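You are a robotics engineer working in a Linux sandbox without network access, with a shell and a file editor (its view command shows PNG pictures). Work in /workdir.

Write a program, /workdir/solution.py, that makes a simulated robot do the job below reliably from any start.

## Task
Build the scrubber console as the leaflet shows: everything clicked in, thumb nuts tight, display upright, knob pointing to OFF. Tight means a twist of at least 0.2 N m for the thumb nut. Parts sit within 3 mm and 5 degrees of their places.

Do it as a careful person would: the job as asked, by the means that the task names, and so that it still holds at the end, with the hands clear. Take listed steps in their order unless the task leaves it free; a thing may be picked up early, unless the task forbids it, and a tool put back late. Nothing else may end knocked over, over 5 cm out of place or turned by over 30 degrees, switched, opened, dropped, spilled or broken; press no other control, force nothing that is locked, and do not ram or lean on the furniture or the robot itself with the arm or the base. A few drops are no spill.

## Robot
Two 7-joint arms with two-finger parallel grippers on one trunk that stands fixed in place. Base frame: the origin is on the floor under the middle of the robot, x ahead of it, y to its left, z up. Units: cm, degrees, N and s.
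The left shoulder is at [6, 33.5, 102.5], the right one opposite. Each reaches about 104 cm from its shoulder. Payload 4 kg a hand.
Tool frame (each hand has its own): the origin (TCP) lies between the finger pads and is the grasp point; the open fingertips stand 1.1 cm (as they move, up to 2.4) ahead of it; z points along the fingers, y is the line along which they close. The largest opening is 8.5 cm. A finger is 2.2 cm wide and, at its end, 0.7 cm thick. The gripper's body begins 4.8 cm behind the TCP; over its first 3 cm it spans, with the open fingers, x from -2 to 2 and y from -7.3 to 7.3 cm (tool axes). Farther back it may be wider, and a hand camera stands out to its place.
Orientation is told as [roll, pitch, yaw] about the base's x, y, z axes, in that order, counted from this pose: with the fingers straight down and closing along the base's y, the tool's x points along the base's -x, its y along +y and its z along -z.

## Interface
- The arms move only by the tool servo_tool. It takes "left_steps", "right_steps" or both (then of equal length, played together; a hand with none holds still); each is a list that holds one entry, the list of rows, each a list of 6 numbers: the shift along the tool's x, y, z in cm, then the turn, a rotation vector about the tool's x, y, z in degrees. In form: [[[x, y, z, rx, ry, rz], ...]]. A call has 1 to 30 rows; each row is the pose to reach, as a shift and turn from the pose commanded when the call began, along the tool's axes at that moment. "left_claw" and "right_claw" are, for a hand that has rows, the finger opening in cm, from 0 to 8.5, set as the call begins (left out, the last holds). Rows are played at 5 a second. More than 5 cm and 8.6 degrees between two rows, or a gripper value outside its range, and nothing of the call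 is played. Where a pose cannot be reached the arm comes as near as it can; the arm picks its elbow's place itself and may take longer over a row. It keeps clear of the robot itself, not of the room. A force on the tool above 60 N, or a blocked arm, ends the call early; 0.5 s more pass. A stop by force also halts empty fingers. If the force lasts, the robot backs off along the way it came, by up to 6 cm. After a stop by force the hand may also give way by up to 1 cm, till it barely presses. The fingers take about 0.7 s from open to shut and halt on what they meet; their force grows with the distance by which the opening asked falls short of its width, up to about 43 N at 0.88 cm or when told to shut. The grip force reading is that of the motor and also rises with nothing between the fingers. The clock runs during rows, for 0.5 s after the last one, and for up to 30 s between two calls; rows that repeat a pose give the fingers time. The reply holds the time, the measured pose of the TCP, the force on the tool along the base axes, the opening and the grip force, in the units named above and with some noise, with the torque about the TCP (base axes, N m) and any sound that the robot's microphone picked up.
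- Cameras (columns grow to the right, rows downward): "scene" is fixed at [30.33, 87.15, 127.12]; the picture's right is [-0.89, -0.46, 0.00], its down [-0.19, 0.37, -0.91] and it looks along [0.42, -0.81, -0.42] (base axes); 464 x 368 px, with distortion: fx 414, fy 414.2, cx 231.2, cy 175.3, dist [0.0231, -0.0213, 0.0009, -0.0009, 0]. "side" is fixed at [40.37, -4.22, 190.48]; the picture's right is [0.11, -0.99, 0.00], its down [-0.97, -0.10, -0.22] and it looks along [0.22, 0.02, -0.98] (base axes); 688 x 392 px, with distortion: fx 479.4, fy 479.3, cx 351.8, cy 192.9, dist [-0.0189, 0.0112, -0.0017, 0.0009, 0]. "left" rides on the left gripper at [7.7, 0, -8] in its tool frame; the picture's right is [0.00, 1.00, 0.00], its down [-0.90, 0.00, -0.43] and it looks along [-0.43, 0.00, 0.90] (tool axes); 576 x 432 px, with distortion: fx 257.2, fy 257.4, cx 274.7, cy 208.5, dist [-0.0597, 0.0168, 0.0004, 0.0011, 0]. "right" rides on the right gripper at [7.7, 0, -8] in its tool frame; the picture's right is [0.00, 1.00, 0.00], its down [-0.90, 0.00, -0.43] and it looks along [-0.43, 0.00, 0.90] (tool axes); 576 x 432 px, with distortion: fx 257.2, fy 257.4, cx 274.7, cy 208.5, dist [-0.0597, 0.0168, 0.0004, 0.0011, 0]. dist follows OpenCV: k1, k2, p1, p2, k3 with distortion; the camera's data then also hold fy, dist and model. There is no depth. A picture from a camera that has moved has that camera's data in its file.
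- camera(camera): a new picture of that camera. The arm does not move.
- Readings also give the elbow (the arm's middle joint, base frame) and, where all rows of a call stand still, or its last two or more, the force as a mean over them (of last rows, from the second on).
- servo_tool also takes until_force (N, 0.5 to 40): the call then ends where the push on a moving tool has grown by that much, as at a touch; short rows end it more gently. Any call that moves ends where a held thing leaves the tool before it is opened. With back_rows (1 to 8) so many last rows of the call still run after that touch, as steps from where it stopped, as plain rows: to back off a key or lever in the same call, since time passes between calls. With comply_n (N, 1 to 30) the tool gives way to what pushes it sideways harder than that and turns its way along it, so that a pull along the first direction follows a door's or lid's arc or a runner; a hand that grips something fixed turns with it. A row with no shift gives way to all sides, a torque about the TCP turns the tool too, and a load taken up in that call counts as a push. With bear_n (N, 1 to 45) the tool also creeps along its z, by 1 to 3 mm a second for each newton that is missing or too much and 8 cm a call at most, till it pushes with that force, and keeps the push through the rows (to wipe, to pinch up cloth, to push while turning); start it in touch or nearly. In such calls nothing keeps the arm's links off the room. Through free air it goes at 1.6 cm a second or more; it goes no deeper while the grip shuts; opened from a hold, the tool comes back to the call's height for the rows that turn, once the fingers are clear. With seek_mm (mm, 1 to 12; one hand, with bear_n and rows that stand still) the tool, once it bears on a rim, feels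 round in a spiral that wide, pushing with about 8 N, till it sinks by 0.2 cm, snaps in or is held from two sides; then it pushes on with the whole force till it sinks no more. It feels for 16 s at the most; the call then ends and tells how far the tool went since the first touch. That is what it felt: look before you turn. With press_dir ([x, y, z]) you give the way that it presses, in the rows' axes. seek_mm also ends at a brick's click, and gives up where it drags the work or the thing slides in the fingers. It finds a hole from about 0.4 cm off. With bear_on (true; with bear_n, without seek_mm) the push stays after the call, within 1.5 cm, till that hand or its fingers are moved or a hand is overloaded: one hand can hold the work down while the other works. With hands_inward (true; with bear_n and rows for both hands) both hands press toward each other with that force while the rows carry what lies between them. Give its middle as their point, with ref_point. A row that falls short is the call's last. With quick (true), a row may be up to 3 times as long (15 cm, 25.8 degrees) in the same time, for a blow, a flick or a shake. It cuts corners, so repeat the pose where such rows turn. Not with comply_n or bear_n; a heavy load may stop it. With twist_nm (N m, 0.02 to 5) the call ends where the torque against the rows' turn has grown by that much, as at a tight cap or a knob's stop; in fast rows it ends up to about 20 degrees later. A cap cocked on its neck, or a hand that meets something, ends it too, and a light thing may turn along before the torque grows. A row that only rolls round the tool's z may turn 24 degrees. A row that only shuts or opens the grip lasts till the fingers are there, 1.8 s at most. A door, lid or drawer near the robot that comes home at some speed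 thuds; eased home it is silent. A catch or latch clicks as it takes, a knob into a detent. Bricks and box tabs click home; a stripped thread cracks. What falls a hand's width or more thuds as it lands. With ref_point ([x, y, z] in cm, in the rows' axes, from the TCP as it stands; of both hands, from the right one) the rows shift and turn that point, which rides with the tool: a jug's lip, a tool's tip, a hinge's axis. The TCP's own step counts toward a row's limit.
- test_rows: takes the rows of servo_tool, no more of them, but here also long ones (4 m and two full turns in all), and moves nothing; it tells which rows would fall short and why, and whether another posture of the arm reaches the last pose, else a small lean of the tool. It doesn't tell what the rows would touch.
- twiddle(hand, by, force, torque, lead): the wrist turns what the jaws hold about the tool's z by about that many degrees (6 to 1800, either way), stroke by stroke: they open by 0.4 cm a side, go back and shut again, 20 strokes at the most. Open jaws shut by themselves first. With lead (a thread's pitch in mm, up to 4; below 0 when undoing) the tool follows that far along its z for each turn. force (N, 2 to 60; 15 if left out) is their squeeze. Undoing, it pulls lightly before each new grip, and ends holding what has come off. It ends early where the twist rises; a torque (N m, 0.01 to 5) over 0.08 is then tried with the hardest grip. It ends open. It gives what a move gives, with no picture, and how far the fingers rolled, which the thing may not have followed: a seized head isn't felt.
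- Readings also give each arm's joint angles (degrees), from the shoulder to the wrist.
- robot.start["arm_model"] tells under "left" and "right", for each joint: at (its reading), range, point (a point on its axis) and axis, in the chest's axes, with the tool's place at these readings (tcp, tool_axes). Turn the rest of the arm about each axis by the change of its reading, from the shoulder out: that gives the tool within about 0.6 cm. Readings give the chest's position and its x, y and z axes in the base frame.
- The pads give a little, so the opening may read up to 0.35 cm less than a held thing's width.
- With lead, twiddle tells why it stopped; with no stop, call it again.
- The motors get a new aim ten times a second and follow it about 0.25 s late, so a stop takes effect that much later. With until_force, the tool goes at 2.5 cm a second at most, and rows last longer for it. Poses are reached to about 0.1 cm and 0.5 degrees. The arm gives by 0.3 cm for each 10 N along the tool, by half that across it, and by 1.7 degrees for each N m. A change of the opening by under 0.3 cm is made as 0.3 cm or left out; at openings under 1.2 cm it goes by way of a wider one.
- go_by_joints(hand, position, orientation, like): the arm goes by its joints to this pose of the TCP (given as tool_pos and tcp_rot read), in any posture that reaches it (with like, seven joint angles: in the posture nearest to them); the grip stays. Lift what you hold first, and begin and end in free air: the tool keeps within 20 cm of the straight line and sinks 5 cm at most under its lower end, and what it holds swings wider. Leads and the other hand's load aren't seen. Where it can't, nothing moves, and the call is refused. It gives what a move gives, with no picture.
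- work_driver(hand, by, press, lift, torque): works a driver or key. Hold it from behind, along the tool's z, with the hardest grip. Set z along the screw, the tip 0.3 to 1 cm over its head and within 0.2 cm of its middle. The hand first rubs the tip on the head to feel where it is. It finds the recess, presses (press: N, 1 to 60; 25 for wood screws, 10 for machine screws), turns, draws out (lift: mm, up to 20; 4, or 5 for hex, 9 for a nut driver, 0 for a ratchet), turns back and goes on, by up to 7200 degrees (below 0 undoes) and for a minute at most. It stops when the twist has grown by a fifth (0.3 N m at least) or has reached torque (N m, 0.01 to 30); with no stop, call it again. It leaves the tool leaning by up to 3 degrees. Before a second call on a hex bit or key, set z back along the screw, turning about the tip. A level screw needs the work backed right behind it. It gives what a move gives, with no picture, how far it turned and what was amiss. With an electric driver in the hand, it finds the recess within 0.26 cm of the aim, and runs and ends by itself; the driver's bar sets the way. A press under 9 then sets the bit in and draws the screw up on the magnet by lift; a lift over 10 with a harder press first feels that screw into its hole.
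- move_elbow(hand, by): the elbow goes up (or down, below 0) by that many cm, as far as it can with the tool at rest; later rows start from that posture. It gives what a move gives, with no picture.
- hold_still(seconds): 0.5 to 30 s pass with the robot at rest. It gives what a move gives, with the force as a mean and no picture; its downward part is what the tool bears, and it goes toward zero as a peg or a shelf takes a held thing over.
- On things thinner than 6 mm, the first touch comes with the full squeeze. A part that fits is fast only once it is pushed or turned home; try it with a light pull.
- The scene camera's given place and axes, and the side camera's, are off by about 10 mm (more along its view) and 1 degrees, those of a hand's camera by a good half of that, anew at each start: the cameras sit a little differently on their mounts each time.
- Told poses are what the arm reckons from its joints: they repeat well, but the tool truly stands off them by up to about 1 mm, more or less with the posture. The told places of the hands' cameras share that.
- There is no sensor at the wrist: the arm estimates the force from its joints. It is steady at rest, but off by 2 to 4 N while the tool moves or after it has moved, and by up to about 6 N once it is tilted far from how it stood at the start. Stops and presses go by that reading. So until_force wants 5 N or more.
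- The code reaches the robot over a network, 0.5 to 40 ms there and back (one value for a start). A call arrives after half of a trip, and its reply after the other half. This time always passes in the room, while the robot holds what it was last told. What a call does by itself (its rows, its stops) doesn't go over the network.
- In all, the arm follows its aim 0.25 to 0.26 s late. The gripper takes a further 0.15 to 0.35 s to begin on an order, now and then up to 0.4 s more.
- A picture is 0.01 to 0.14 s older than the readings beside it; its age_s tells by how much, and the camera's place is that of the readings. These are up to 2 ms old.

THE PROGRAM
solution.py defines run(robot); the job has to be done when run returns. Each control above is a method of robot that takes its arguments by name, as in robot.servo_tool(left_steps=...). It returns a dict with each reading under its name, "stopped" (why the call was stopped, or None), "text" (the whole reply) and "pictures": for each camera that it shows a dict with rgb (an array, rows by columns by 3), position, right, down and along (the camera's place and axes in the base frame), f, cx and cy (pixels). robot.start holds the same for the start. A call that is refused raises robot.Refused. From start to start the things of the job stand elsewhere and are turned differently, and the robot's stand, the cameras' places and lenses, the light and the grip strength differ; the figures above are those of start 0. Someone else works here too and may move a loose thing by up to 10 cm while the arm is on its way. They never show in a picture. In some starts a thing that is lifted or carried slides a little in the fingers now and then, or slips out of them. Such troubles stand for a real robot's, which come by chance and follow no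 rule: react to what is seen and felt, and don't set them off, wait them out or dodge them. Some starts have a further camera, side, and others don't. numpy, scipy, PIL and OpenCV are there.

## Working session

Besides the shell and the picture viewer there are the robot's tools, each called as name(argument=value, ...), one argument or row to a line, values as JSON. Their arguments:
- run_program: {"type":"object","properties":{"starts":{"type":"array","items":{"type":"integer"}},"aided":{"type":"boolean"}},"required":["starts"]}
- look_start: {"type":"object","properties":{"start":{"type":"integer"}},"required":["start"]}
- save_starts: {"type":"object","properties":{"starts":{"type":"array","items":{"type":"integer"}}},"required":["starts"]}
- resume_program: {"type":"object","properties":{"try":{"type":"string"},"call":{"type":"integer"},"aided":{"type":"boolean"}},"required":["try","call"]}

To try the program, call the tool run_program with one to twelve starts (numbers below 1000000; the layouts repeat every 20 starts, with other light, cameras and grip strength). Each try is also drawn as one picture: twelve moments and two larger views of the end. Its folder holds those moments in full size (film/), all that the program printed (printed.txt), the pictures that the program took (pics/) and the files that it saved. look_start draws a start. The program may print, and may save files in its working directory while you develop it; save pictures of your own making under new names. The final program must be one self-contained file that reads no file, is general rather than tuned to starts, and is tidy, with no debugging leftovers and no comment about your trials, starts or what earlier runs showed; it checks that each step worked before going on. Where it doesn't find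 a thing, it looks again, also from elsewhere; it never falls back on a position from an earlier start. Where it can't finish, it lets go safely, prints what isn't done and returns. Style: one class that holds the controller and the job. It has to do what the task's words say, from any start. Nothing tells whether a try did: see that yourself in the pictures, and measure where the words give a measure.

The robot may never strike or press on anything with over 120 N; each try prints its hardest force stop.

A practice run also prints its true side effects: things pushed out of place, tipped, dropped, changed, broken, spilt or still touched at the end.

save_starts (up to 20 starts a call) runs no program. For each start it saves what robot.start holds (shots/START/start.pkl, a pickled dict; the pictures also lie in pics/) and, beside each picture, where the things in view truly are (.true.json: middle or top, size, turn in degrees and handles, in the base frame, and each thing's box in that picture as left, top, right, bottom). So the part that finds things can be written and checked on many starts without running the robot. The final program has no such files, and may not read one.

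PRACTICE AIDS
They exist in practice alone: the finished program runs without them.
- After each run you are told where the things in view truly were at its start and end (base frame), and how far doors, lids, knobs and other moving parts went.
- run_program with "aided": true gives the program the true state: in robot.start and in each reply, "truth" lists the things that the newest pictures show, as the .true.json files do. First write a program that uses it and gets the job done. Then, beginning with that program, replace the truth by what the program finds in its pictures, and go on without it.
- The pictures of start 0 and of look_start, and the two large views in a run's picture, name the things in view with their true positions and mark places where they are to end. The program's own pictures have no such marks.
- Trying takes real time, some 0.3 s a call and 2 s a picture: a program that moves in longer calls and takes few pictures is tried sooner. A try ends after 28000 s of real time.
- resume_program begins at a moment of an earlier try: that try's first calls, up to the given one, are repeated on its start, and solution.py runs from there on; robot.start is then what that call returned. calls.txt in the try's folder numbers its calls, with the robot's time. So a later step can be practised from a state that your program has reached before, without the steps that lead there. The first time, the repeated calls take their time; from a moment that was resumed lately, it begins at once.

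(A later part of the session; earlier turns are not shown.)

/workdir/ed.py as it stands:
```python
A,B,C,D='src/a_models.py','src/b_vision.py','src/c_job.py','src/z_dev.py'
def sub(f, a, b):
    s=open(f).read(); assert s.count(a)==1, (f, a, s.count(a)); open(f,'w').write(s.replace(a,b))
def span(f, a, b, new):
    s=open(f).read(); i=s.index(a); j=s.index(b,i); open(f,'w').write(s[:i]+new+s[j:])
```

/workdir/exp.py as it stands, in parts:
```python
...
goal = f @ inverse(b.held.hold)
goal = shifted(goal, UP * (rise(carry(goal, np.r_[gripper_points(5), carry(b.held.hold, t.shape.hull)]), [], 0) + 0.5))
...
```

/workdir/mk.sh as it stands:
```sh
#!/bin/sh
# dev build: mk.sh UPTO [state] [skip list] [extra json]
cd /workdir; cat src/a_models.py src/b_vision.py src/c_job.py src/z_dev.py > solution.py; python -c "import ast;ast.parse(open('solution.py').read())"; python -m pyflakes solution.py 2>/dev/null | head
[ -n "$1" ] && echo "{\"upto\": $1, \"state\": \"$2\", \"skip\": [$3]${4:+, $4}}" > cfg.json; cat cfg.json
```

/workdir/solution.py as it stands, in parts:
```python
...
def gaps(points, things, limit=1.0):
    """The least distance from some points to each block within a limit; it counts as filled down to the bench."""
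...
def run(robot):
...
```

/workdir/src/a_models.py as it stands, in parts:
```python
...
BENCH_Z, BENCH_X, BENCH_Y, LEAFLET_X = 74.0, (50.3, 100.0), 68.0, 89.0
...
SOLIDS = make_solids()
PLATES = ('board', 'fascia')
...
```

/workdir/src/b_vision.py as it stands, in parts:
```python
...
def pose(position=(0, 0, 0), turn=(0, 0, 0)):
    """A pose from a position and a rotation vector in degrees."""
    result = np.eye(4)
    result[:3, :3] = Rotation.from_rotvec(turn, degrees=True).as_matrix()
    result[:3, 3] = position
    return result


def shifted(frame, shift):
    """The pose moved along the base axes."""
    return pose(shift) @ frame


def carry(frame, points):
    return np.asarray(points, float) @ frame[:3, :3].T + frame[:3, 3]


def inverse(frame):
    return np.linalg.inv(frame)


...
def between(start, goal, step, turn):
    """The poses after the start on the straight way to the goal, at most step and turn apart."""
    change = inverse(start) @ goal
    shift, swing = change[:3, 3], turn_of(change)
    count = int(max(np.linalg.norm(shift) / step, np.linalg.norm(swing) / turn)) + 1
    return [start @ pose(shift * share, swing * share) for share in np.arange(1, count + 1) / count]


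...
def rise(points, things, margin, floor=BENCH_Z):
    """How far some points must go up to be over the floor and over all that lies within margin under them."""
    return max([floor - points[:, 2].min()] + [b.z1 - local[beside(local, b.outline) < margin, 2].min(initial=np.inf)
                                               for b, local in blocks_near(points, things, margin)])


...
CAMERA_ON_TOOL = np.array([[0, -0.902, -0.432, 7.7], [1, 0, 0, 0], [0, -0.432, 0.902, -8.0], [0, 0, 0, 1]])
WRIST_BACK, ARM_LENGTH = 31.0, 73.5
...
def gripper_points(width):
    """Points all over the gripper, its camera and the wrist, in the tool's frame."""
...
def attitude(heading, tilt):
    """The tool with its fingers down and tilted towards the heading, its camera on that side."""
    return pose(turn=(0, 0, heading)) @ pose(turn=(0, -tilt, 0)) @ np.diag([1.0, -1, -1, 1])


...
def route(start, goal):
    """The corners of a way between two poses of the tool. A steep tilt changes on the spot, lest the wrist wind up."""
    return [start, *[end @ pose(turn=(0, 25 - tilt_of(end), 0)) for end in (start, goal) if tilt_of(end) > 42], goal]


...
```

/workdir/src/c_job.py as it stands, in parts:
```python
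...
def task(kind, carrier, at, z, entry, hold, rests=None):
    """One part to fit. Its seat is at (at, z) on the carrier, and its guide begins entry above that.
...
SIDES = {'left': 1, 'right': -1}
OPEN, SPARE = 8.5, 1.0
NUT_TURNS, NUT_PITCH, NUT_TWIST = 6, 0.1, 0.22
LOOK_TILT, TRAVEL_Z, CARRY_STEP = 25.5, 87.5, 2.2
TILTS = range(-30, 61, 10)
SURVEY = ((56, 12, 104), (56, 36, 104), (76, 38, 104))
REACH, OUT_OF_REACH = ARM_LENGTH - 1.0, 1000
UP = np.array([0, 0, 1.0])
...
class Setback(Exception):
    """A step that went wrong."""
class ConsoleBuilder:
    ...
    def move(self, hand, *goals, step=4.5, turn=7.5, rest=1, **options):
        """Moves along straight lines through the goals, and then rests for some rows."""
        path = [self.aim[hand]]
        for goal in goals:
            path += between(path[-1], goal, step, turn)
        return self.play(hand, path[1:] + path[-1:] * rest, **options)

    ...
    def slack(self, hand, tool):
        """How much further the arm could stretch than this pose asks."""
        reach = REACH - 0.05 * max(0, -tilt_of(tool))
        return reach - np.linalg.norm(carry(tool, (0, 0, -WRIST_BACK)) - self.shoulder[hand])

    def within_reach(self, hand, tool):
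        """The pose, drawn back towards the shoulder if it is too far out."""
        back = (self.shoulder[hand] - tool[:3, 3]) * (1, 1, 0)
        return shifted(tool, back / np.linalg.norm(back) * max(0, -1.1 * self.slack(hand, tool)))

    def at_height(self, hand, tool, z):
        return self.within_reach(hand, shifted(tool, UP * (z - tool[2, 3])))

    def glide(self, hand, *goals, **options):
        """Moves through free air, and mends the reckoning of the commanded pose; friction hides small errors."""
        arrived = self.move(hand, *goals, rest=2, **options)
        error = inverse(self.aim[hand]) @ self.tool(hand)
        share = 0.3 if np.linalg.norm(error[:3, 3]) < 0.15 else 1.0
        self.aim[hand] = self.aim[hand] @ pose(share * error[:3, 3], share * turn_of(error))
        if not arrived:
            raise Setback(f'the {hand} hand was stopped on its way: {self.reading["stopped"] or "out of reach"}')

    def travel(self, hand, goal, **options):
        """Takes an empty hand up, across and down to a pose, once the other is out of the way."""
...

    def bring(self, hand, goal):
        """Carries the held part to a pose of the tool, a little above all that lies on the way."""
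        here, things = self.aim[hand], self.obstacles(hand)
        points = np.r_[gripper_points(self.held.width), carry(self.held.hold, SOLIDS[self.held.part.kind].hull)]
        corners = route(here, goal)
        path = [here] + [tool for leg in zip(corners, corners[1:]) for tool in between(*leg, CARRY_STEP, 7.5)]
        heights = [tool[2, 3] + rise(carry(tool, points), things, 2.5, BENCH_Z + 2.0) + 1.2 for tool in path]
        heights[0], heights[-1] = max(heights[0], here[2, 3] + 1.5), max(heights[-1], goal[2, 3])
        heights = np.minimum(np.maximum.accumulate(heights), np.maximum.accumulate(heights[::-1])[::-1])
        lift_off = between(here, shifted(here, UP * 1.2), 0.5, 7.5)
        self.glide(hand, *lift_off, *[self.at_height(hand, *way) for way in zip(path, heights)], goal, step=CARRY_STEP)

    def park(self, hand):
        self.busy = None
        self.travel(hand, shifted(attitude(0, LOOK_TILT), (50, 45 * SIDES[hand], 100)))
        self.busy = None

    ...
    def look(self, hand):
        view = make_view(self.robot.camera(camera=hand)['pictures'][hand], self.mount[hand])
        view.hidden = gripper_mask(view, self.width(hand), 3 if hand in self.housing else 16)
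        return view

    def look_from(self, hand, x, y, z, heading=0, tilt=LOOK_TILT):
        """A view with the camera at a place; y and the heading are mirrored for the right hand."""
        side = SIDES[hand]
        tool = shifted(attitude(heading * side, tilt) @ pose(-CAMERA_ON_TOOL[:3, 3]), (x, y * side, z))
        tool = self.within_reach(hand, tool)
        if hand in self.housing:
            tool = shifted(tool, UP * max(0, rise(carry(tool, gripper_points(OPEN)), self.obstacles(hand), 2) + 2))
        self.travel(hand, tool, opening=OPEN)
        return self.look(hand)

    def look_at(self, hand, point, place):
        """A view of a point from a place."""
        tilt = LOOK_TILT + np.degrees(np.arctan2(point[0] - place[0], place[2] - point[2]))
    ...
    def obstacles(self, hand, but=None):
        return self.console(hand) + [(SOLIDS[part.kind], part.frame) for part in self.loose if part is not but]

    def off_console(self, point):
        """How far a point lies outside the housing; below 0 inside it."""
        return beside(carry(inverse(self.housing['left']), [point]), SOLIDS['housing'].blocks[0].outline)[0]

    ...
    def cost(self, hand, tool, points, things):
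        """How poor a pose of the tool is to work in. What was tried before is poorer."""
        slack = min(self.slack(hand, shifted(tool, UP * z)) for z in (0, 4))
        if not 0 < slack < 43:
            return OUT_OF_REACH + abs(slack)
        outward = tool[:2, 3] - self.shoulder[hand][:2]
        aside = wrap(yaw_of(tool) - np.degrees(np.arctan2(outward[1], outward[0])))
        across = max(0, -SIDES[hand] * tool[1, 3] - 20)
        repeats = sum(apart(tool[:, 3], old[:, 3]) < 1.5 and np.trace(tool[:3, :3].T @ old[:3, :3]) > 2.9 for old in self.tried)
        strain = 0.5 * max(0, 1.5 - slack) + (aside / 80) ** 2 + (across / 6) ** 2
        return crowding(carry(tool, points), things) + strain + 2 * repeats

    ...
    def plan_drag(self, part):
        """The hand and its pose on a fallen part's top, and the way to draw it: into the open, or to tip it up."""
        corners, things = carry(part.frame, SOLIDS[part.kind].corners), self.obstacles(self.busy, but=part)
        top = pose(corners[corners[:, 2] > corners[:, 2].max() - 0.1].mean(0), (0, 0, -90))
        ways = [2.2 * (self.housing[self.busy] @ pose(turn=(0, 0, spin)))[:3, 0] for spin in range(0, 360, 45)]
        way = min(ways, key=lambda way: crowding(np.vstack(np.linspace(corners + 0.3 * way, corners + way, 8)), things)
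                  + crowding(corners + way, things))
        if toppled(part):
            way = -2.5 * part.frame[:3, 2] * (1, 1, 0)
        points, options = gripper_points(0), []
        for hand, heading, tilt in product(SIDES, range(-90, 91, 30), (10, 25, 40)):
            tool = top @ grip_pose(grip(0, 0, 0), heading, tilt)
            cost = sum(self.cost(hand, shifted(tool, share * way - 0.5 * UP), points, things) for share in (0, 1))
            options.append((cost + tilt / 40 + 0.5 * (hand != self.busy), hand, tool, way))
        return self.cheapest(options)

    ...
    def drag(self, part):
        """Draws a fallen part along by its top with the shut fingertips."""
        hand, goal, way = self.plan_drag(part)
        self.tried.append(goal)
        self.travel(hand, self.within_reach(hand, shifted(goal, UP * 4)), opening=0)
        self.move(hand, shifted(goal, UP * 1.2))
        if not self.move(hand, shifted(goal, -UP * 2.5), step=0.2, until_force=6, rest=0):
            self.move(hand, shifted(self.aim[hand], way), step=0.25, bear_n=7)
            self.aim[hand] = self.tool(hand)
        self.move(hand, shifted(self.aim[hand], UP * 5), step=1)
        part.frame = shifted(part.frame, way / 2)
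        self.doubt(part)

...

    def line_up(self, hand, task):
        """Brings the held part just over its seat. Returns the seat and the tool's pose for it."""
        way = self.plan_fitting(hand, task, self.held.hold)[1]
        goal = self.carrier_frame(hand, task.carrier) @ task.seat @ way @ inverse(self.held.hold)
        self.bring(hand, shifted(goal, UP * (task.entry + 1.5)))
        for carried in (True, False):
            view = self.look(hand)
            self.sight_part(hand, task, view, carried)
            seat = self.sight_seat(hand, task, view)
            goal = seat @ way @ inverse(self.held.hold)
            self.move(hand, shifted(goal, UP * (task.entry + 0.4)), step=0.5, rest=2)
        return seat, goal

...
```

```bash
cd /workdir && python - <<'E'
from ed import *
span(C,"    def bring(self, hand, goal):","    def park(self, hand):",'''    def carry_path(self, hand, stops):
        """The tool's way through some poses, with the held part a little above all that lies under it."""
        things = self.obstacles(hand)
        points = np.r_[gripper_points(self.held.width), carry(self.held.hold, SOLIDS[self.held.part.kind].hull)]
        path = stops[:1] + [tool for leg in zip(stops, stops[1:]) for tool in between(*leg, CARRY_STEP, 7.5)]
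        heights = [tool[2, 3] + rise(carry(tool, points), things, 2.5, BENCH_Z + 2.0) + CLEARANCE for tool in path]
        heights[0], heights[-1] = max(heights[0], stops[0][2, 3] + 1.5), max(heights[-1], stops[-1][2, 3])
        heights = np.minimum(np.maximum.accumulate(heights), np.maximum.accumulate(heights[::-1])[::-1])
        return [self.at_height(hand, *way) for way in zip(path, heights)]

    def bring(self, hand, goal, gates=()):
        """Carries the held part to a pose of the tool; if there are gates, by the one that keeps it lowest."""
        here = self.aim[hand]
        ways = [route(here, gate) + [goal] for gate in gates] or [route(here, goal)]
        path = min((self.carry_path(hand, stops) for stops in ways),
                   key=lambda path: sum(((tool @ self.held.hold)[2, 3] - BENCH_Z - 2) ** 2 for tool in path))
        self.glide(hand, *between(here, shifted(here, UP * CLEARANCE), 0.5, 7.5), *path, goal, step=CARRY_STEP)

''')
sub(C,"LOOK_TILT, TRAVEL_Z, CARRY_STEP = 25.5, 87.5, 2.2","LOOK_TILT, TRAVEL_Z, CARRY_STEP, CLEARANCE = 25.5, 87.5, 2.2, 1.2")
sub(C,'''    def line_up(self, hand, task):''','''    def gates(self, hand, task, goal):
        """The tool's poses beside the console from which a small part comes square on to a goal.

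        They are in front, and at the ends only once the fascia covers the deep gaps there.
        """
        if task.kind in PLATES or self.off_console((self.aim[hand] @ self.held.hold)[:3, 3]) < 0:
            return []
        x, y, _ = carry(inverse(self.housing[hand]), (goal @ self.held.hold)[:3, 3])
        shifts = [(0, -14 - y, 0)] + [(end - x, 0, 0) for end in (-19, 19) if task.carrier == 'fascia']
        gates = [shifted(goal, self.housing[hand][:3, :3] @ shift) for shift in shifts]
        return [gate for gate in gates if 0 < self.slack(hand, gate) < MOST_SLACK]

    def line_up(self, hand, task):''')
sub(C,"        self.bring(hand, shifted(goal, UP * (task.entry + 1.5)))\n","        self.bring(hand, shifted(goal, UP * (task.entry + CLEARANCE)), self.gates(hand, task, goal))\n")
sub(C,"if not 0 < slack < 43:","if not 0 < slack < MOST_SLACK:")
sub(C,"REACH, OUT_OF_REACH = ARM_LENGTH - 1.0, 1000","REACH, MOST_SLACK, OUT_OF_REACH = ARM_LENGTH - 1.0, 43, 1000")
sub(C,"[gate for gate in gates if 0 < self.slack(hand, gate) < MOST_SLACK]","[shifted(gate, UP * task.entry) for gate in gates if 0 < self.slack(hand, gate) < MOST_SLACK]") if False else None
span(C,'''        """A view with the camera at a place;''',"        if hand in self.housing:\n            tool = shifted",'''        """A view with the camera at a place; y and the heading are mirrored for the right hand.

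        Close to the robot the tool is tilted less, so that the arm need not fold up.
        """
        side = SIDES[hand]
        for tilt in np.arange(tilt, -5, -4):
            tool = shifted(attitude(heading * side, tilt) @ pose(-CAMERA_ON_TOOL[:3, 3]), (x, y * side, z))
            if self.slack(hand, tool) < MOST_SLACK - 3:
                break
        tool = self.within_reach(hand, tool)
''')
sub(C,"        self.travel(hand, tool, opening=OPEN)\n        return self.look(hand)","        self.travel(hand, tool, opening=OPEN, roughly=True)\n        return self.look(hand)")
sub(C,'''    def glide(self, hand, *goals, **options):
        """Moves through free air, and mends the reckoning of the commanded pose; friction hides small errors."""
''','''    def glide(self, hand, *goals, roughly=False, **options):
        """Moves through free air, and mends the reckoning of the commanded pose; friction hides small errors."""
''')
sub(C,"        if not arrived:\n            raise Setback(f'the {hand} hand was stopped","        if self.reading['stopped'] or not (arrived or roughly):\n            raise Setback(f'the {hand} hand was stopped")
E
grep -n "UNWIND" -B4 runs/043_start2004/log.txt | head -18 | sed -e 's/array(//g; s/M\[[^]]*\]//; s/  */ /g' | cut -c1-160; grep -c UNWIND runs/043*/log.txt runs/042*/log.txt | tr '\n' ' ' | sed 's/runs.//g; s/.log.txt//g'
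```

```text
308- #251 450.2 r 5r {} -> [72.46, -5.11, 84.07] F[1.4, -1.7, -1.9] w3.17 
309-STATE 251
310-===== red fuse
311-plan red fuse standing [55.37 31.53 74. ] yaw -48.0 lean 0.0 left head 42 tilt 20 room 0.37 0.5s
312:UNWIND right [51.5, 67.1, 66.8, 62.9, 119.5, -61.9, -175.3]
--
519- #400 712.6 r 11r {'until_force': 7} -> [55.39, -57.64, 76.97] F[0.5, -2.7, -1.4] w2.08 ['stopped in row 9 : force']
520- #401 713.5 r 2r {} -> [55.41, -57.65, 76.97] F[0.9, -2.3, -2.5] w2.08 
521- #402 714.6 r 1r {'claw': 3.5} -> [55.41, -57.65, 76.97] F[0.8, -2.3, -2.8] w3.52 
522- #403 716.1 r 5r {} -> [55.38, -57.67, 80.96] F[1.4, -0.9, -2.2] w3.52 
523:UNWIND right [-21.5, 61.1, 48.5, 86.7, 101.5, -88.0, -35.9]
--
574- #446 809.4 r 6r {} -> [81.16, -7.91, 87.39] F[-0.5, -2.5, -2.7] w3.12 
575-STATE 446
576-===== orange lens
577-plan orange lens standing [ 54.86 -15.48 74. ] yaw -89.9 lean 0.0 left head -50 tilt 20 room 1.00 4.3s
578:UNWIND right [30.8, 67.2, 49.9, 36.9, 129.2, -68.2, -161.9]
--
043_start2000:1 043_start2001:0 043_start2002:0 043_start2003:1 043_start2004:5 043_start2005:1 043_start2006:1 043_start2007:1 043_start2008:1 043_start2009:1 043_start2010:0 043_start2011:0 042_start1010:0 042_start1012:0 042_start1015:0 042_start1028:0 042_start1037:0 042_start1044:0 042_start1051:0 042_start1060:0 042_start1079:0 042_start1089:0 042_start1097:0 042_start50:0 
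```

```bash
cd /workdir && grep -n -i "above\|60 N\|limit\|blocked" -B3 -A1 runs/043_start2001/log.txt | head -12 | sed -e 's/array(//g; s/M\[[^]]*\]//; s/  */ /g' | cut -c1-230; grep "^study red" runs/043_start2001/log.txt | head -5 | sed -e 's/array(//g; s/  */ /g'| cut -c1-170;  grep -A5 "^DRAG red" runs/043_start2001/log.txt | sed -n 15,20p | sed -e 's/M\[[^]]*\]//; s/  */ /g'| cut -c1-170
```

```text
709- #644 1326.1 r 18r {'claw': 0.0} -> [75.1, 10.32, 84.07] F[0.8, 1.1, 0.1] w0.0 
710-SHORT [0.09 0.43 0.05] [-0.39 -0. 0.46]
711- #645 1327.0 r 2r {} -> [74.89, 10.35, 82.37] F[-2.0, -2.7, 11.4] w0.0 
712: #646 1328.2 r 19r {'until_force': 6} -> [74.42, 10.46, 81.72] F[-1.3, 1.3, 1.1] w0.08 ['stopped in row 4 : the force on the tool passed its limit at 60 N (the readings are from after the stop)']
713- #647 1330.7 r 10r {'bear_n': 7} -> [73.61, 10.69, 81.25] F[4.5, -3.8, 5.3] w0.08 
study red fuse [71.38 10.77 77.76] -> ('fallen', [71.59, 11.13, 76.36]), 'yaw -70 lean 90') fit [0.75] true [([71.5, 11.1, 76.3], -150.0, 90)]
study red fuse [72.69 11.13 76.36] -> ('fallen', [73.66, 11.04, 76.36]), 'yaw -70 lean 90') fit [0.82] true [([73.6, 11.0, 76.3], -75.0, 90)]
study red fuse [74.76 11.03 76.36] -> ('fallen', [75. , 11.01, 76.36]), 'yaw -80 lean 90') fit [0.77] true [([75.0, 11.0, 76.3], -58.0, 90)]
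study red fuse [73.9 11.01 76.36] -> ('fallen', [75. , 11.03, 76.36]), 'yaw -80 lean 90') fit [0.81] true [([75.0, 11.0, 76.3], -83.0, 90)]
study red fuse [73.9 11.03 76.36] -> ('fallen', [75. , 11.03, 76.36]), 'yaw -80 lean 90') fit [0.83] true [([75.0, 11.0, 76.3], -83.0, 90)]
DRAG red fuse left [75.33 10.44 80.07] head -60 tilt 10 way [-2.2 0. -0. ]
 #221 402.2 l 13r {'claw': 0.0} -> [75.28, 10.42, 84.07] F[-2.2, -0.4, 0.4] w0.0 
 #222 403.1 l 2r {} -> [75.25, 10.34, 81.82] F[-5.9, -0.4, 8.2] w0.0 
 #223 404.4 l 19r {'until_force': 6} -> [75.23, 10.35, 81.83] F[-4.1, -0.5, 1.6] w0.0 ['stopped in row 4 : force']
 #224 406.9 l 10r {'bear_n': 7} -> [73.3, 10.08, 79.65] F[-1.9, 0.3, 0.1] w0.0 
 #225 408.9 l 7r {} -> [73.28, 10.11, 84.72] F[-0.7, 0.5, 0.3] w0.0 
```

```bash
cd /workdir && python - <<'E'
from ed import *
sub(C,'''            cost = sum(self.cost(hand, shifted(tool, share * way - 0.5 * UP), points, things) for share in (0, 1))
            options.append((cost + tilt / 40 + 0.5 * (hand != self.busy), hand, tool, way))
''','''            if gaps(carry(tool, points), things).min() > 0.05:
                cost = sum(self.cost(hand, shifted(tool, share * way - 0.5 * UP), points, things) for share in (0, 1))
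                options.append((cost + tilt / 40 + 0.5 * (hand != self.busy), hand, tool, way))
''')
sub(C,'''        self.travel(hand, self.within_reach(hand, shifted(goal, UP * 4)), opening=0)
        self.move(hand, shifted(goal, UP * 1.2))
        if not self.move(hand, shifted(goal, -UP * 2.5), step=0.2, until_force=6, rest=0):
''','''        self.travel(hand, self.within_reach(hand, shifted(goal, UP * 5.5)), opening=0)
        touched = not self.move(hand, shifted(goal, -UP * 2.5), step=0.3, until_force=6, rest=0)
        if touched and self.tool(hand)[2, 3] < goal[2, 3] + 0.8:
''')
E
sed -n '/def drag/,/def rescue/p' src/c_job.py
python - <<'E'
import json,numpy as np,subprocess
r=np.random.default_rng(6); per={}
pool=[]
for s in range(2012,2024):
    d=[]
    while len(d)<5:
        if not pool: pool=[x for x in r.permutation(17) if x not in (0,6)]
        x=int(pool.pop())
        if x not in d: d.append(x)
    per[str(s)]={'drops':sorted(d)}
subprocess.run(['./mk.sh','17','','','"cap":1900,"tighten":0,"per":'+json.dumps(per)],stdout=subprocess.DEVNULL)
E
python -m pyflakes solution.py
```

```text
    def drag(self, part):
        """Draws a fallen part along by its top with the shut fingertips."""
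        hand, goal, way = self.plan_drag(part)
        self.tried.append(goal)
        self.travel(hand, self.within_reach(hand, shifted(goal, UP * 5.5)), opening=0)
        touched = not self.move(hand, shifted(goal, -UP * 2.5), step=0.3, until_force=6, rest=0)
        if touched and self.tool(hand)[2, 3] < goal[2, 3] + 0.8:
            self.move(hand, shifted(self.aim[hand], way), step=0.25, bear_n=7)
            self.aim[hand] = self.tool(hand)
        self.move(hand, shifted(self.aim[hand], UP * 5), step=1)
        part.frame = shifted(part.frame, way / 2)
        self.doubt(part)
    def rescue(self, part):
python3.13: No module named pyflakes
```

run_program(
  starts=[2012,2013,2014,2015,2016,2017,2018,2019,2020,2021,2022,2023],
  aided=true,
)

```text
start 2012: the program ran to its end; ended at 1160 s after 613 calls; force stops 0; side effects: none; picture: runs/044_start2012/film.png
truly, at the start (base frame, cm): relay board middle [89.2, -32.6, 75.2], turned -83.0 degrees; console fascia middle [79.4, 35.3, 75.0], turned -107.0 degrees; plug-in relay middle [56.5, 12.1, 75.3], turned -92.0 degrees; plug-in relay middle [59.3, 18.9, 75.3], turned -105.0 degrees; cartridge fuse middle [57.7, 31.9, 75.2], turned -63.0 degrees; cartridge fuse middle [63.4, 36.3, 75.2], turned -76.0 degrees; cartridge fuse middle [65.5, 25.4, 75.2], turned -90.0 degrees; thumb nut middle [76.6, -19.9, 74.7], turned -87.0 degrees; thumb nut middle [75.3, -28.6, 74.7], turned -118.0 degrees; push button middle [58.0, -31.0, 75.2], turned -66.0 degrees; push button middle [67.5, -22.3, 75.2], turned -100.0 degrees; push button middle [68.8, -28.7, 75.2], turned -72.0 degrees; signal lens middle [56.1, -18.0, 75.3], turned -108.0 degrees; signal lens middle [62.1, -10.4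, 75.3], turned -109.0 degrees; stop button middle [70.0, -41.6, 76.0], turned -80.0 degrees; hour display middle [59.6, 0.2, 75.0], turned -53.0 degrees
truly, at the end (base frame, cm): relay board middle [76.0, 0.0, 77.1], turned -90.0 degrees; console fascia middle [75.9, 0.1, 81.0], turned -90.0 degrees; plug-in relay middle [78.1, 5.4, 77.7], turned -91.0 degrees; plug-in relay middle [73.9, 5.4, 77.7], turned -90.0 degrees; cartridge fuse middle [79.0, -5.0, 77.6], turned 90.0 degrees; cartridge fuse middle [76.0, -5.0, 77.6], turned -90.0 degrees; cartridge fuse middle [72.8, -5.0, 77.6], turned -90.0 degrees; thumb nut middle [76.8, 11.3, 81.9], turned -70.0 degrees; thumb nut middle [76.8, -11.3, 81.9], turned -98.0 degrees; push button middle [71.4, 9.3, 80.6], turned -25.0 degrees; push button middle [71.4, 4.7, 80.6], turned -80.0 degrees; push button middle [71.4, -4.5, 80.6], turned -80.0 degrees; signal lens middle [81.3, 8.1, 80.7], turned -78.0 degrees; signal lens middle [81.3, -7.9, 80.7], turned -111.0 degrees; stop button middle [75.1, 0.1, 81.8], turned -40.0 degrees; hour display middle [80.9, 0.1, 80.6], turned -90.0 degrees

start 2013: the program ran to its end; ended at 1263 s after 653 calls; force stops 0; side effects: none; picture: runs/044_start2013/film.png
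truly, at the start (base frame, cm): relay board middle [82.1, -32.5, 75.2], turned -125.0 degrees; console fascia middle [83.9, 31.2, 75.0], turned -102.0 degrees; plug-in relay middle [66.2, 22.5, 75.3], turned -100.0 degrees; plug-in relay middle [56.4, 8.9, 75.3], turned -120.0 degrees; cartridge fuse middle [53.5, 25.6, 75.2], turned -74.0 degrees; cartridge fuse middle [58.0, 37.1, 75.2], turned -101.0 degrees; cartridge fuse middle [59.0, 19.0, 75.2], turned -132.0 degrees; thumb nut middle [68.9, -23.2, 74.7], turned -92.0 degrees; thumb nut middle [68.5, -27.6, 74.7], turned -99.0 degrees; push button middle [54.5, -19.4, 75.2], turned -115.0 degrees; push button middle [62.3, -22.9, 75.2], turned -106.0 degrees; push button middle [56.9, -32.3, 75.2], turned -106.0 degrees; signal lens middle [53.7, -10.7, 75.3], turned -63.0 degrees; signal lens middle [71.1, -18.3, 75.3], turned -98.0 degrees; stop button middle [68.2, -37.4, 76.0], turned -54.0 degrees; hour display middle [61.1, -0.9, 75.0], turned -95.0 degrees
truly, at the end (base frame, cm): relay board middle [75.9, 0.0, 77.1], turned -90.0 degrees; console fascia middle [75.9, 0.0, 81.0], turned -90.0 degrees; plug-in relay middle [78.0, 5.4, 77.7], turned -90.0 degrees; plug-in relay middle [73.8, 5.4, 77.7], turned -90.0 degrees; cartridge fuse middle [79.0, -5.0, 77.6], turned -90.0 degrees; cartridge fuse middle [75.9, -5.0, 77.6], turned -91.0 degrees; cartridge fuse middle [72.8, -5.0, 77.6], turned -90.0 degrees; thumb nut middle [76.8, -11.3, 81.9], turned 16.0 degrees; thumb nut middle [76.8, 11.3, 81.9], turned -130.0 degrees; push button middle [71.4, 9.2, 80.6], turned -58.0 degrees; push button middle [71.4, 4.6, 80.6], turned 3.0 degrees; signal lens middle [81.3, 8.0, 80.7], turned -44.0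 degrees; signal lens middle [81.3, -8.0, 80.7], turned 105.0 degrees; stop button middle [75.1, 0.0, 81.8], turned -24.0 degrees; hour display middle [80.9, 0.0, 80.6], turned -90.0 degrees; water knob middle [71.4, -9.2, 81.7], turned -90.0 degrees

start 2014: the program ran to its end; ended at 1398 s after 739 calls; force stops 0; side effects: none; picture: runs/044_start2014/film.png
truly, at the start (base frame, cm): relay board middle [83.2, -27.2, 75.2], turned -71.0 degrees; console fascia middle [87.2, 33.1, 75.0], turned -105.0 degrees; plug-in relay middle [56.3, 12.6, 75.3], turned -58.0 degrees; plug-in relay middle [61.8, 11.0, 75.3], turned -74.0 degrees; cartridge fuse middle [69.8, 28.6, 75.2], turned -68.0 degrees; cartridge fuse middle [59.4, 37.4, 75.2], turned -63.0 degrees; cartridge fuse middle [55.7, 25.9, 75.2], turned -86.0 degrees; thumb nut middle [69.0, -26.0, 74.7], turned -79.0 degrees; thumb nut middle [66.8, -21.1, 74.7], turned -97.0 degrees; push button middle [54.2, -31.6, 75.2], turned -95.0 degrees; push button middle [56.7, -23.6, 75.2], turned -106.0 degrees; push button middle [69.3, -44.7, 75.2], turned -107.0 degrees; signal lens middle [71.2, -18.4, 75.3], turned -103.0 degrees; signal lens middle [57.3, -9.2, 75.3], turned -69.0 degrees; stop button middle [66.8, -33.2, 76.0], turned -111.0 degrees; hour display middle [57.2, 2.7, 75.0], turned -106.0 degrees
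truly, at the end (base frame, cm): relay board middle [76.0, -0.1, 77.1], turned -90.0 degrees; console fascia middle [76.0, -0.1, 81.0], turned -90.0 degrees; plug-in relay middle [78.1, 5.3, 77.7], turned 91.0 degrees; plug-in relay middle [73.9, 5.3, 77.7], turned -90.0 degrees; cartridge fuse middle [79.1, -5.1, 77.6], turned -90.0 degrees; cartridge fuse middle [76.0, -5.1, 77.6], turned -90.0 degrees; cartridge fuse middle [72.9, -5.1, 77.6], turned -90.0 degrees; thumb nut middle [76.8, 11.2, 81.9], turned -40.0 degrees; thumb nut middle [76.7, -11.4, 81.9], turned -87.0 degrees; push button middle [71.5, 9.1, 80.6], turned -55.0 degrees; push button middle [71.5, 4.5, 80.6], turned -86.0 degrees; push button middle [71.5, -4.7, 80.6], turned -77.0 degrees; signal lens middle [82.4, 2.5, 76.3], turned 146.0 degrees; signal lens middle [81.4, -8.1, 80.7], turned -69.0 degrees; stop button middle [75.2, -0.1, 81.8], turned -145.0 degrees; hour display middle [81.0, -0.1, 80.6], turned -90.0 degrees

start 2015: the program ran to its end; ended at 1140 s after 623 calls; force stops 0; side effects: none; picture: runs/044_start2015/film.png
truly, at the start (base frame, cm): relay board middle [91.3, -30.8, 75.2], turned -68.0 degrees; console fascia middle [83.1, 33.2, 75.0], turned -93.0 degrees; plug-in relay middle [70.6, 22.5, 75.3], turned -77.0 degrees; plug-in relay middle [55.6, 18.0, 75.3], turned -117.0 degrees; cartridge fuse middle [70.2, 35.6, 75.2], turned -90.0 degrees; cartridge fuse middle [71.1, 43.3, 75.2], turned -57.0 degrees; cartridge fuse middle [61.2, 17.5, 75.2], turned -124.0 degrees; thumb nut middle [75.0, -20.5, 74.7], turned -115.0 degrees; thumb nut middle [76.9, -34.4, 74.7], turned -94.0 degrees; push button middle [66.1, -23.6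, 75.2], turned -91.0 degrees; push button middle [72.2, -28.3, 75.2], turned -129.0 degrees; push button middle [56.2, -33.8, 75.2], turned -86.0 degrees; signal lens middle [67.1, -19.0, 75.3], turned -81.0 degrees; signal lens middle [60.4, -16.3, 75.3], turned -100.0 degrees; stop button middle [66.3, -35.8, 76.0], turned -120.0 degrees; hour display middle [58.6, -1.3, 75.0], turned -90.0 degrees
truly, at the end (base frame, cm): relay board middle [75.9, 0.0, 77.1], turned -90.0 degrees; console fascia middle [75.9, 0.0, 81.0], turned -90.0 degrees; plug-in relay middle [73.8, 5.4, 77.7], turned -90.0 degrees; plug-in relay middle [78.0, 5.4, 77.7], turned -90.0 degrees; cartridge fuse middle [79.0, -5.0, 77.6], turned -90.0 degrees; cartridge fuse middle [75.9, -5.0, 77.6], turned 91.0 degrees; cartridge fuse middle [72.8, -5.0, 77.6], turned -90.0 degrees; thumb nut middle [76.7, -11.3, 81.9], turned 160.0 degrees; thumb nut middle [76.8, 11.3, 81.9], turned -63.0 degrees; push button middle [71.4, 9.2, 80.6], turned -51.0 degrees; push button middle [71.4, 4.6, 80.6], turned -169.0 degrees; push button middle [71.4, -4.6, 80.6], turned 90.0 degrees; signal lens middle [81.3, 8.0, 80.7], turned -81.0 degrees; signal lens middle [81.3, -8.0, 80.7], turned -100.0 degrees; stop button middle [75.1, 0.0, 81.8], turned -90.0 degrees; hour display middle [80.9, 0.0, 80.6], turned -90.0 degrees

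start 2016: the program ran to its end; ended at 1021 s after 540 calls; force stops 0; side effects: none; picture: runs/044_start2016/film.png
truly, at the start (base frame, cm): relay board middle [80.3, -30.0, 75.2], turned -85.0 degrees; console fascia middle [77.5, 34.8, 75.0], turned -80.0 degrees; plug-in relay middle [60.1, 8.6, 75.3], turned -89.0 degrees; plug-in relay middle [61.9, 17.6, 75.3], turned -110.0 degrees; cartridge fuse middle [64.1, 29.1, 75.2], turned -78.0 degrees; cartridge fuse middle [58.6, 34.7, 75.2], turned -109.0 degrees; cartridge fuse middle [54.0, 23.3, 75.2], turned -81.0 degrees; thumb nut middle [69.3, -23.1, 74.7], turned -108.0 degrees; thumb nut middle [70.5, -30.3, 74.7], turned -78.0 degrees; push button middle [57.9, -31.7, 75.2], turned -69.0 degrees; push button middle [59.9, -22.7, 75.2], turned -102.0 degrees; push button middle [70.3, -37.2, 75.2], turned -82.0 degrees; signal lens middle [62.8, -15.9, 75.3], turned -118.0 degrees; signal lens middle [57.2, -16.0, 75.3], turned -92.0 degrees; stop button middle [81.4, -43.7, 76.0], turned -98.0 degrees; hour display middle [55.7, -1.0, 75.0], turned -69.0 degrees
truly, at the end (base frame, cm): relay board middle [76.0, 0.0, 77.1], turned -90.0 degrees; console fascia middle [76.0, -0.1, 81.0], turned -90.0 degrees; plug-in relay middle [73.9, 5.4, 77.7], turned -90.0 degrees; plug-in relay middle [78.1, 5.4, 77.7], turned -90.0 degrees; cartridge fuse middle [79.1, -5.0, 77.6], turned -90.0 degrees; cartridge fuse middle [72.9, -5.0, 77.6], turned -89.0 degrees; thumb nut middle [76.8, -11.3, 81.9], turned -108.0 degrees; thumb nut middle [76.8, 11.3, 81.9], turned -74.0 degrees; push button middle [71.5, 9.1, 80.6], turned 25.0 degrees; push button middle [71.5,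 4.5, 80.6], turned -83.0 degrees; push button middle [71.5, -4.7, 80.6], turned -62.0 degrees; signal lens middle [81.4, 7.9, 80.7], turned -98.0 degrees; signal lens middle [81.4, -8.1, 80.7], turned -92.0 degrees; stop button middle [75.2, -0.1, 81.8], turned -58.0 degrees; hour display middle [81.0, -0.1, 80.6], turned -90.0 degrees; water knob middle [71.5, -9.3, 81.7], turned -90.0 degrees

start 2017: the program ran to its end; ended at 1060 s after 574 calls; force stops 0; side effects: none; picture: runs/044_start2017/film.png
truly, at the start (base frame, cm): relay board middle [79.2, -27.5, 75.2], turned -83.0 degrees; console fascia middle [78.0, 36.2, 75.0], turned -72.0 degrees; plug-in relay middle [55.9, 8.7, 75.3], turned -67.0 degrees; plug-in relay middle [62.0, 14.8, 75.3], turned -99.0 degrees; cartridge fuse middle [59.6, 32.8, 75.2], turned -58.0 degrees; cartridge fuse middle [55.2, 36.1, 75.2], turned -76.0 degrees; cartridge fuse middle [56.5, 26.7, 75.2], turned -83.0 degrees; thumb nut middle [64.4, -18.8, 74.7], turned -123.0 degrees; thumb nut middle [68.6, -26.7, 74.7], turned -118.0 degrees; push button middle [54.1, -24.1, 75.2], turned -91.0 degrees; push button middle [61.3, -28.6, 75.2], turned -89.0 degrees; push button middle [65.7, -39.7, 75.2], turned -54.0 degrees; signal lens middle [53.8, -7.9, 75.3], turned -75.0 degrees; signal lens middle [61.2, -3.0, 75.3], turned -85.0 degrees; stop button middle [81.0, -41.6, 76.0], turned -77.0 degrees; hour display middle [56.6, -0.2, 75.0], turned -93.0 degrees
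truly, at the end (base frame, cm): relay board middle [75.9, 0.0, 77.1], turned -90.0 degrees; console fascia middle [75.9, -0.1, 81.0], turned -90.0 degrees; plug-in relay middle [78.0, 5.4, 77.7], turned -90.0 degrees; plug-in relay middle [73.8, 5.4, 77.7], turned -90.0 degrees; cartridge fuse middle [79.0, -5.0, 77.6], turned -90.0 degrees; cartridge fuse middle [75.9, -5.0, 77.6], turned -90.0 degrees; cartridge fuse middle [72.8, -5.0, 77.6], turned -90.0 degrees; thumb nut middle [76.7, -11.3, 81.9], turned -125.0 degrees; thumb nut middle [76.8, 11.3, 81.9], turned -98.0 degrees; push button middle [71.4, 9.1, 80.6], turned -60.0 degrees; push button middle [71.4, 4.5, 80.6], turned -69.0 degrees; push button middle [71.4, -4.7, 80.6], turned -23.0 degrees; signal lens middle [81.3, 7.9, 80.7], turned -45.0 degrees; signal lens middle [81.3, -8.1, 80.7], turned 38.0 degrees; stop button middle [75.1, -0.1, 81.8], turned -23.0 degrees; hour display middle [80.9, -0.1, 80.6], turned -90.0 degrees

start 2018: the program ran to its end; ended at 1147 s after 613 calls; force stops 0; side effects: none; picture: runs/044_start2018/film.png
truly, at the start (base frame, cm): relay board middle [86.9, -32.2, 75.2], turned -74.0 degrees; console fascia middle [77.7, 33.6, 75.0], turned -92.0 degrees; plug-in relay middle [56.5, 10.4, 75.3], turned -102.0 degrees; plug-in relay middle [62.4, 10.4, 75.3], turned -113.0 degrees; cartridge fuse middle [59.0, 19.2, 75.2], turned -95.0 degrees; cartridge fuse middle [61.9, 41.3, 75.2], turned -85.0 degrees; cartridge fuse middle [54.2, 19.9, 75.2], turned -118.0 degrees; thumb nut middle [74.1, -27.0, 74.7], turned -109.0 degrees; thumb nut middle [66.5, -32.7, 74.7], turned -121.0 degrees; push button middle [53.4, -27.0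, 75.2], turned -82.0 degrees; push button middle [61.0, -29.5, 75.2], turned -83.0 degrees; push button middle [73.0, -34.4, 75.2], turned -101.0 degrees; signal lens middle [54.3, -7.7, 75.3], turned -107.0 degrees; signal lens middle [61.0, -9.5, 75.3], turned -121.0 degrees; stop button middle [71.4, -43.4, 76.0], turned -58.0 degrees; hour display middle [56.4, 1.4, 75.0], turned -66.0 degrees
truly, at the end (base frame, cm): relay board middle [75.9, -0.1, 77.1], turned -90.0 degrees; console fascia middle [76.0, 0.0, 81.0], turned -90.0 degrees; plug-in relay middle [78.0, 5.3, 77.7], turned -90.0 degrees; plug-in relay middle [73.8, 5.3, 77.7], turned -90.0 degrees; cartridge fuse middle [79.0, -5.1, 77.6], turned -91.0 degrees; cartridge fuse middle [75.9, -5.1, 77.6], turned -90.0 degrees; cartridge fuse middle [72.8, -5.1, 77.6], turned -91.0 degrees; thumb nut middle [76.8, -11.4, 81.9], turned -99.0 degrees; thumb nut middle [76.8, 11.2, 81.9], turned -91.0 degrees; push button middle [71.5, 9.2, 80.6], turned -51.0 degrees; push button middle [71.5, 4.6, 80.6], turned -46.0 degrees; push button middle [71.5, -4.6, 80.6], turned -80.0 degrees; signal lens middle [81.4, 8.0, 80.7], turned -33.0 degrees; signal lens middle [81.4, -8.0, 80.7], turned -104.0 degrees; stop button middle [75.2, 0.0, 81.8], turned -20.0 degrees; hour display middle [81.0, 0.0, 80.6], turned -90.0 degrees

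start 2019: the program ran to its end; ended at 1149 s after 594 calls; force stops 0; side effects: none; picture: runs/044_start2019/film.png
truly, at the start (base frame, cm): relay board middle [81.9, -34.6, 75.2], turned -119.0 degrees; console fascia middle [79.4, 36.4, 75.0], turned -92.0 degrees; plug-in relay middle [58.0, 11.1, 75.3], turned -44.0 degrees; plug-in relay middle [64.4, 26.7, 75.3], turned -102.0 degrees; cartridge fuse middle [64.0, 32.4, 75.2], turned -86.0 degrees; cartridge fuse middle [62.9, 37.6, 75.2], turned -85.0 degrees; cartridge fuse middle [57.0, 21.3, 75.2], turned -128.0 degrees; thumb nut middle [71.2, -19.3, 74.7], turned -118.0 degrees; thumb nut middle [66.0, -28.9, 74.7], turned -100.0 degrees; push button middle [53.9, -19.7, 75.2], turned -93.0 degrees; push button middle [55.5, -14.8, 75.2], turned -100.0 degrees; push button middle [58.4, -29.0, 75.2], turned -107.0 degrees; signal lens middle [62.5, -16.2, 75.3], turned -112.0 degrees; signal lens middle [63.1, -11.7, 75.3], turned -78.0 degrees; stop button middle [65.4, -37.2, 76.0], turned -93.0 degrees; hour display middle [56.1, 0.0, 75.0], turned -71.0 degrees
truly, at the end (base frame, cm): relay board middle [75.9, 0.1, 77.1], turned -90.0 degrees; console fascia middle [76.0, 0.1, 81.0], turned -90.0 degrees; plug-in relay middle [78.0, 5.5, 77.7], turned -90.0 degrees; plug-in relay middle [73.8, 5.5, 77.7], turned -90.0 degrees; cartridge fuse middle [79.0, -4.9, 77.6], turned -90.0 degrees; cartridge fuse middle [72.8, -4.9, 77.6], turned -90.0 degrees; thumb nut middle [76.7, -11.3, 81.9], turned -111.0 degrees; thumb nut middle [76.8, 11.3, 81.9], turned -70.0 degrees; push button middle [71.5, 9.3, 80.6], turned -142.0 degrees; push button middle [71.5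, 4.7, 80.6], turned -91.0 degrees; push button middle [71.5, -4.5, 80.6], turned 135.0 degrees; signal lens middle [81.4, 8.1, 80.7], turned -93.0 degrees; signal lens middle [81.4, -7.9, 80.7], turned -79.0 degrees; stop button middle [75.2, 0.1, 81.8], turned -64.0 degrees; hour display middle [81.0, 0.1, 80.6], turned -90.0 degrees; water knob middle [71.5, -9.1, 81.7], turned -90.0 degrees

start 2020: the program ran to its end; ended at 1166 s after 610 calls; force stops 0; side effects: none; picture: runs/044_start2020/film.png
truly, at the start (base frame, cm): relay board middle [84.4, -31.6, 75.2], turned -108.0 degrees; console fascia middle [77.4, 34.1, 75.0], turned -108.0 degrees; plug-in relay middle [58.2, 11.8, 75.3], turned -110.0 degrees; plug-in relay middle [62.4, 19.4, 75.3], turned -73.0 degrees; cartridge fuse middle [61.6, 34.6, 75.2], turned -82.0 degrees; cartridge fuse middle [56.6, 32.1, 75.2], turned -100.0 degrees; cartridge fuse middle [56.9, 23.7, 75.2], turned -105.0 degrees; thumb nut middle [67.5, -18.5, 74.7], turned -119.0 degrees; thumb nut middle [54.8, -24.8, 74.7], turned -101.0 degrees; push button middle [60.7, -29.9, 75.2], turned -128.0 degrees; push button middle [61.4, -23.0, 75.2], turned -99.0 degrees; push button middle [71.8, -38.3, 75.2], turned -51.0 degrees; signal lens middle [62.5, -16.1, 75.3], turned -98.0 degrees; signal lens middle [53.9, -7.2, 75.3], turned -64.0 degrees; stop button middle [70.8, -29.4, 76.0], turned -82.0 degrees; hour display middle [57.0, 1.9, 75.0], turned -76.0 degrees
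truly, at the end (base frame, cm): relay board middle [75.9, -0.1, 77.1], turned -90.0 degrees; console fascia middle [75.9, -0.1, 81.0], turned -90.0 degrees; plug-in relay middle [78.0, 5.3, 77.7], turned -91.0 degrees; plug-in relay middle [73.8, 5.3, 77.7], turned -90.0 degrees; cartridge fuse middle [79.0, -5.1, 77.6], turned -90.0 degrees; cartridge fuse middle [75.9, -5.1, 77.6], turned -90.0 degrees; cartridge fuse middle [72.8, -5.1, 77.6], turned -90.0 degrees; thumb nut middle [76.8, 11.3, 81.9], turned -158.0 degrees; thumb nut middle [76.8, -11.3, 81.9], turned -111.0 degrees; push button middle [71.4, 9.1, 80.6], turned -87.0 degrees; push button middle [71.4, 4.5, 80.6], turned -78.0 degrees; push button middle [71.4, -4.7, 80.6], turned -31.0 degrees; signal lens middle [81.3, 7.9, 80.7], turned -77.0 degrees; signal lens middle [81.3, -8.1, 80.7], turned -84.0 degrees; stop button middle [75.1, -0.1, 81.8], turned -51.0 degrees; hour display middle [80.9, -0.1, 80.6], turned -90.0 degrees

start 2021: the program ran to its end; ended at 1483 s after 750 calls; force stops 0; side effects: none; picture: runs/044_start2021/film.png
truly, at the start (base frame, cm): relay board middle [84.8, -27.2, 75.2], turned -82.0 degrees; console fascia middle [78.6, 34.2, 75.0], turned -112.0 degrees; plug-in relay middle [60.0, 12.4, 75.3], turned -81.0 degrees; plug-in relay middle [59.7, 18.3, 75.3], turned -96.0 degrees; cartridge fuse middle [56.7, 27.0, 75.2], turned -74.0 degrees; cartridge fuse middle [61.2, 41.9, 75.2], turned -92.0 degrees; cartridge fuse middle [55.6, 22.6, 75.2], turned -83.0 degrees; thumb nut middle [74.0, -28.7, 74.7], turned -85.0 degrees; thumb nut middle [73.7, -21.1, 74.7], turned -102.0 degrees; push button middle [54.4, -28.2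, 75.2], turned -121.0 degrees; push button middle [64.1, -25.6, 75.2], turned -107.0 degrees; push button middle [57.9, -38.0, 75.2], turned -65.0 degrees; signal lens middle [54.9, -13.8, 75.3], turned -65.0 degrees; signal lens middle [62.3, -18.6, 75.3], turned -99.0 degrees; stop button middle [66.2, -37.1, 76.0], turned -94.0 degrees; hour display middle [56.7, 3.2, 75.0], turned -112.0 degrees
truly, at the end (base frame, cm): relay board middle [76.0, 0.0, 77.1], turned -90.0 degrees; console fascia middle [75.9, 0.0, 81.0], turned -90.0 degrees; plug-in relay middle [78.1, 5.4, 77.7], turned -90.0 degrees; plug-in relay middle [73.9, 5.4, 77.7], turned -90.0 degrees; cartridge fuse middle [79.1, -5.0, 77.6], turned -91.0 degrees; cartridge fuse middle [76.0, -5.0, 77.6], turned -90.0 degrees; cartridge fuse middle [72.9, -5.0, 77.6], turned -91.0 degrees; thumb nut middle [76.8, 11.3, 81.9], turned -47.0 degrees; thumb nut middle [76.7, -11.3, 81.9], turned -159.0 degrees; push button middle [71.4, 9.2, 80.6], turned -103.0 degrees; push button middle [71.4, 4.6, 80.6], turned -77.0 degrees; push button middle [71.4, -4.6, 80.6], turned -44.0 degrees; signal lens middle [81.3, 8.0, 80.7], turned -44.0 degrees; signal lens middle [81.3, -8.0, 80.7], turned -100.0 degrees; stop button middle [75.1, 0.0, 81.8], turned -20.0 degrees; hour display middle [80.9, 0.0, 80.6], turned -90.0 degrees

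start 2022: the program ran to its end; ended at 1146 s after 613 calls; force stops 0; side effects: none; picture: runs/044_start2022/film.png
truly, at the start (base frame, cm): relay board middle [88.0, -31.3, 75.2], turned -65.0 degrees; console fascia middle [72.9, 35.6, 75.0], turned -91.0 degrees; plug-in relay middle [59.2, 14.0, 75.3], turned -102.0 degrees; plug-in relay middle [54.0, 8.3, 75.3], turned -91.0 degrees; cartridge fuse middle [54.7, 25.7, 75.2], turned -95.0 degrees; cartridge fuse middle [55.3, 30.3, 75.2], turned -64.0 degrees; cartridge fuse middle [55.4, 20.6, 75.2], turned -61.0 degrees; thumb nut middle [75.2, -24.6, 74.7], turned -92.0 degrees; thumb nut middle [65.2, -28.2, 74.7], turned -61.0 degrees; push button middle [54.7, -23.8, 75.2], turned -124.0 degrees; push button middle [63.0, -22.9, 75.2], turned -58.0 degrees; push button middle [60.9, -37.0, 75.2], turned -66.0 degrees; signal lens middle [55.9, -14.8, 75.3], turned -111.0 degrees; signal lens middle [63.4, -10.9, 75.3], turned -98.0 degrees; stop button middle [74.6, -39.6, 76.0], turned -70.0 degrees; hour display middle [60.3, 1.6, 75.0], turned -68.0 degrees
truly, at the end (base frame, cm): relay board middle [75.9, 0.0, 77.1], turned -90.0 degrees; console fascia middle [75.9, 0.0, 81.0], turned -90.0 degrees; plug-in relay middle [73.8, 5.4, 77.7], turned -90.0 degrees; plug-in relay middle [78.0, 5.4, 77.7], turned -90.0 degrees; cartridge fuse middle [79.0, -5.0, 77.6], turned -90.0 degrees; cartridge fuse middle [75.9, -5.0, 77.6], turned -90.0 degrees; cartridge fuse middle [72.8, -5.0, 77.6], turned -90.0 degrees; thumb nut middle [76.8, -11.3, 81.9], turned -81.0 degrees; thumb nut middle [76.8, 11.3, 81.9], turned -81.0 degrees; push button middle [71.4,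 9.2, 80.6], turned -95.0 degrees; push button middle [71.4, 4.6, 80.6], turned -38.0 degrees; push button middle [71.4, -4.6, 80.6], turned 69.0 degrees; signal lens middle [81.3, 8.0, 80.7], turned -169.0 degrees; signal lens middle [81.3, -8.0, 80.7], turned -111.0 degrees; stop button middle [75.1, 0.0, 81.8], turned -40.0 degrees; hour display middle [80.9, 0.0, 80.6], turned -90.0 degrees

start 2023: the program ran to its end; ended at 1090 s after 570 calls; force stops 0; side effects: none; picture: runs/044_start2023/film.png
truly, at the start (base frame, cm): relay board middle [82.8, -29.7, 75.2], turned -79.0 degrees; console fascia middle [80.9, 33.8, 75.0], turned -103.0 degrees; plug-in relay middle [60.2, 11.2, 75.3], turned -96.0 degrees; plug-in relay middle [62.0, 18.6, 75.3], turned -96.0 degrees; cartridge fuse middle [63.1, 30.7, 75.2], turned -100.0 degrees; cartridge fuse middle [65.5, 44.5, 75.2], turned -122.0 degrees; cartridge fuse middle [55.6, 26.9, 75.2], turned -55.0 degrees; thumb nut middle [65.7, -22.2, 74.7], turned -56.0 degrees; thumb nut middle [67.0, -30.0, 74.7], turned -68.0 degrees; push button middle [54.2, -21.8, 75.2], turned -68.0 degrees; push button middle [53.4, -14.6, 75.2], turned -84.0 degrees; push button middle [60.6, -35.6, 75.2], turned -121.0 degrees; signal lens middle [60.0, -17.0, 75.3], turned -64.0 degrees; signal lens middle [52.7, -2.9, 75.3], turned -87.0 degrees; stop button middle [70.4, -42.4, 76.0], turned -109.0 degrees; hour display middle [60.2, -0.4, 75.0], turned -92.0 degrees
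truly, at the end (base frame, cm): relay board middle [75.9, 0.0, 77.1], turned -90.0 degrees; console fascia middle [75.9, 0.0, 81.0], turned -90.0 degrees; plug-in relay middle [73.9, 5.4, 77.7], turned 90.0 degrees; plug-in relay middle [78.1, 5.4, 77.7], turned -90.0 degrees; cartridge fuse middle [79.0, -5.0, 77.6], turned -90.0 degrees; cartridge fuse middle [75.9, -5.0, 77.6], turned -90.0 degrees; cartridge fuse middle [72.8, -5.0, 77.6], turned -91.0 degrees; thumb nut middle [76.7, -11.3, 81.9], turned -44.0 degrees; thumb nut middle [76.8, 11.3, 81.9], turned -34.0 degrees; push button middle [71.4, 9.2, 80.6], turned -39.0 degrees; push button middle [71.4, 4.6, 80.6], turned -44.0 degrees; push button middle [71.4, -4.6, 80.6], turned -101.0 degrees; signal lens middle [81.3, 8.0, 80.7], turned -44.0 degrees; signal lens middle [81.3, -8.0, 80.7], turned -94.0 degrees; stop button middle [75.1, 0.0, 81.8], turned -70.0 degrees; hour display middle [80.9, 0.0, 80.6], turned -90.0 degrees
```

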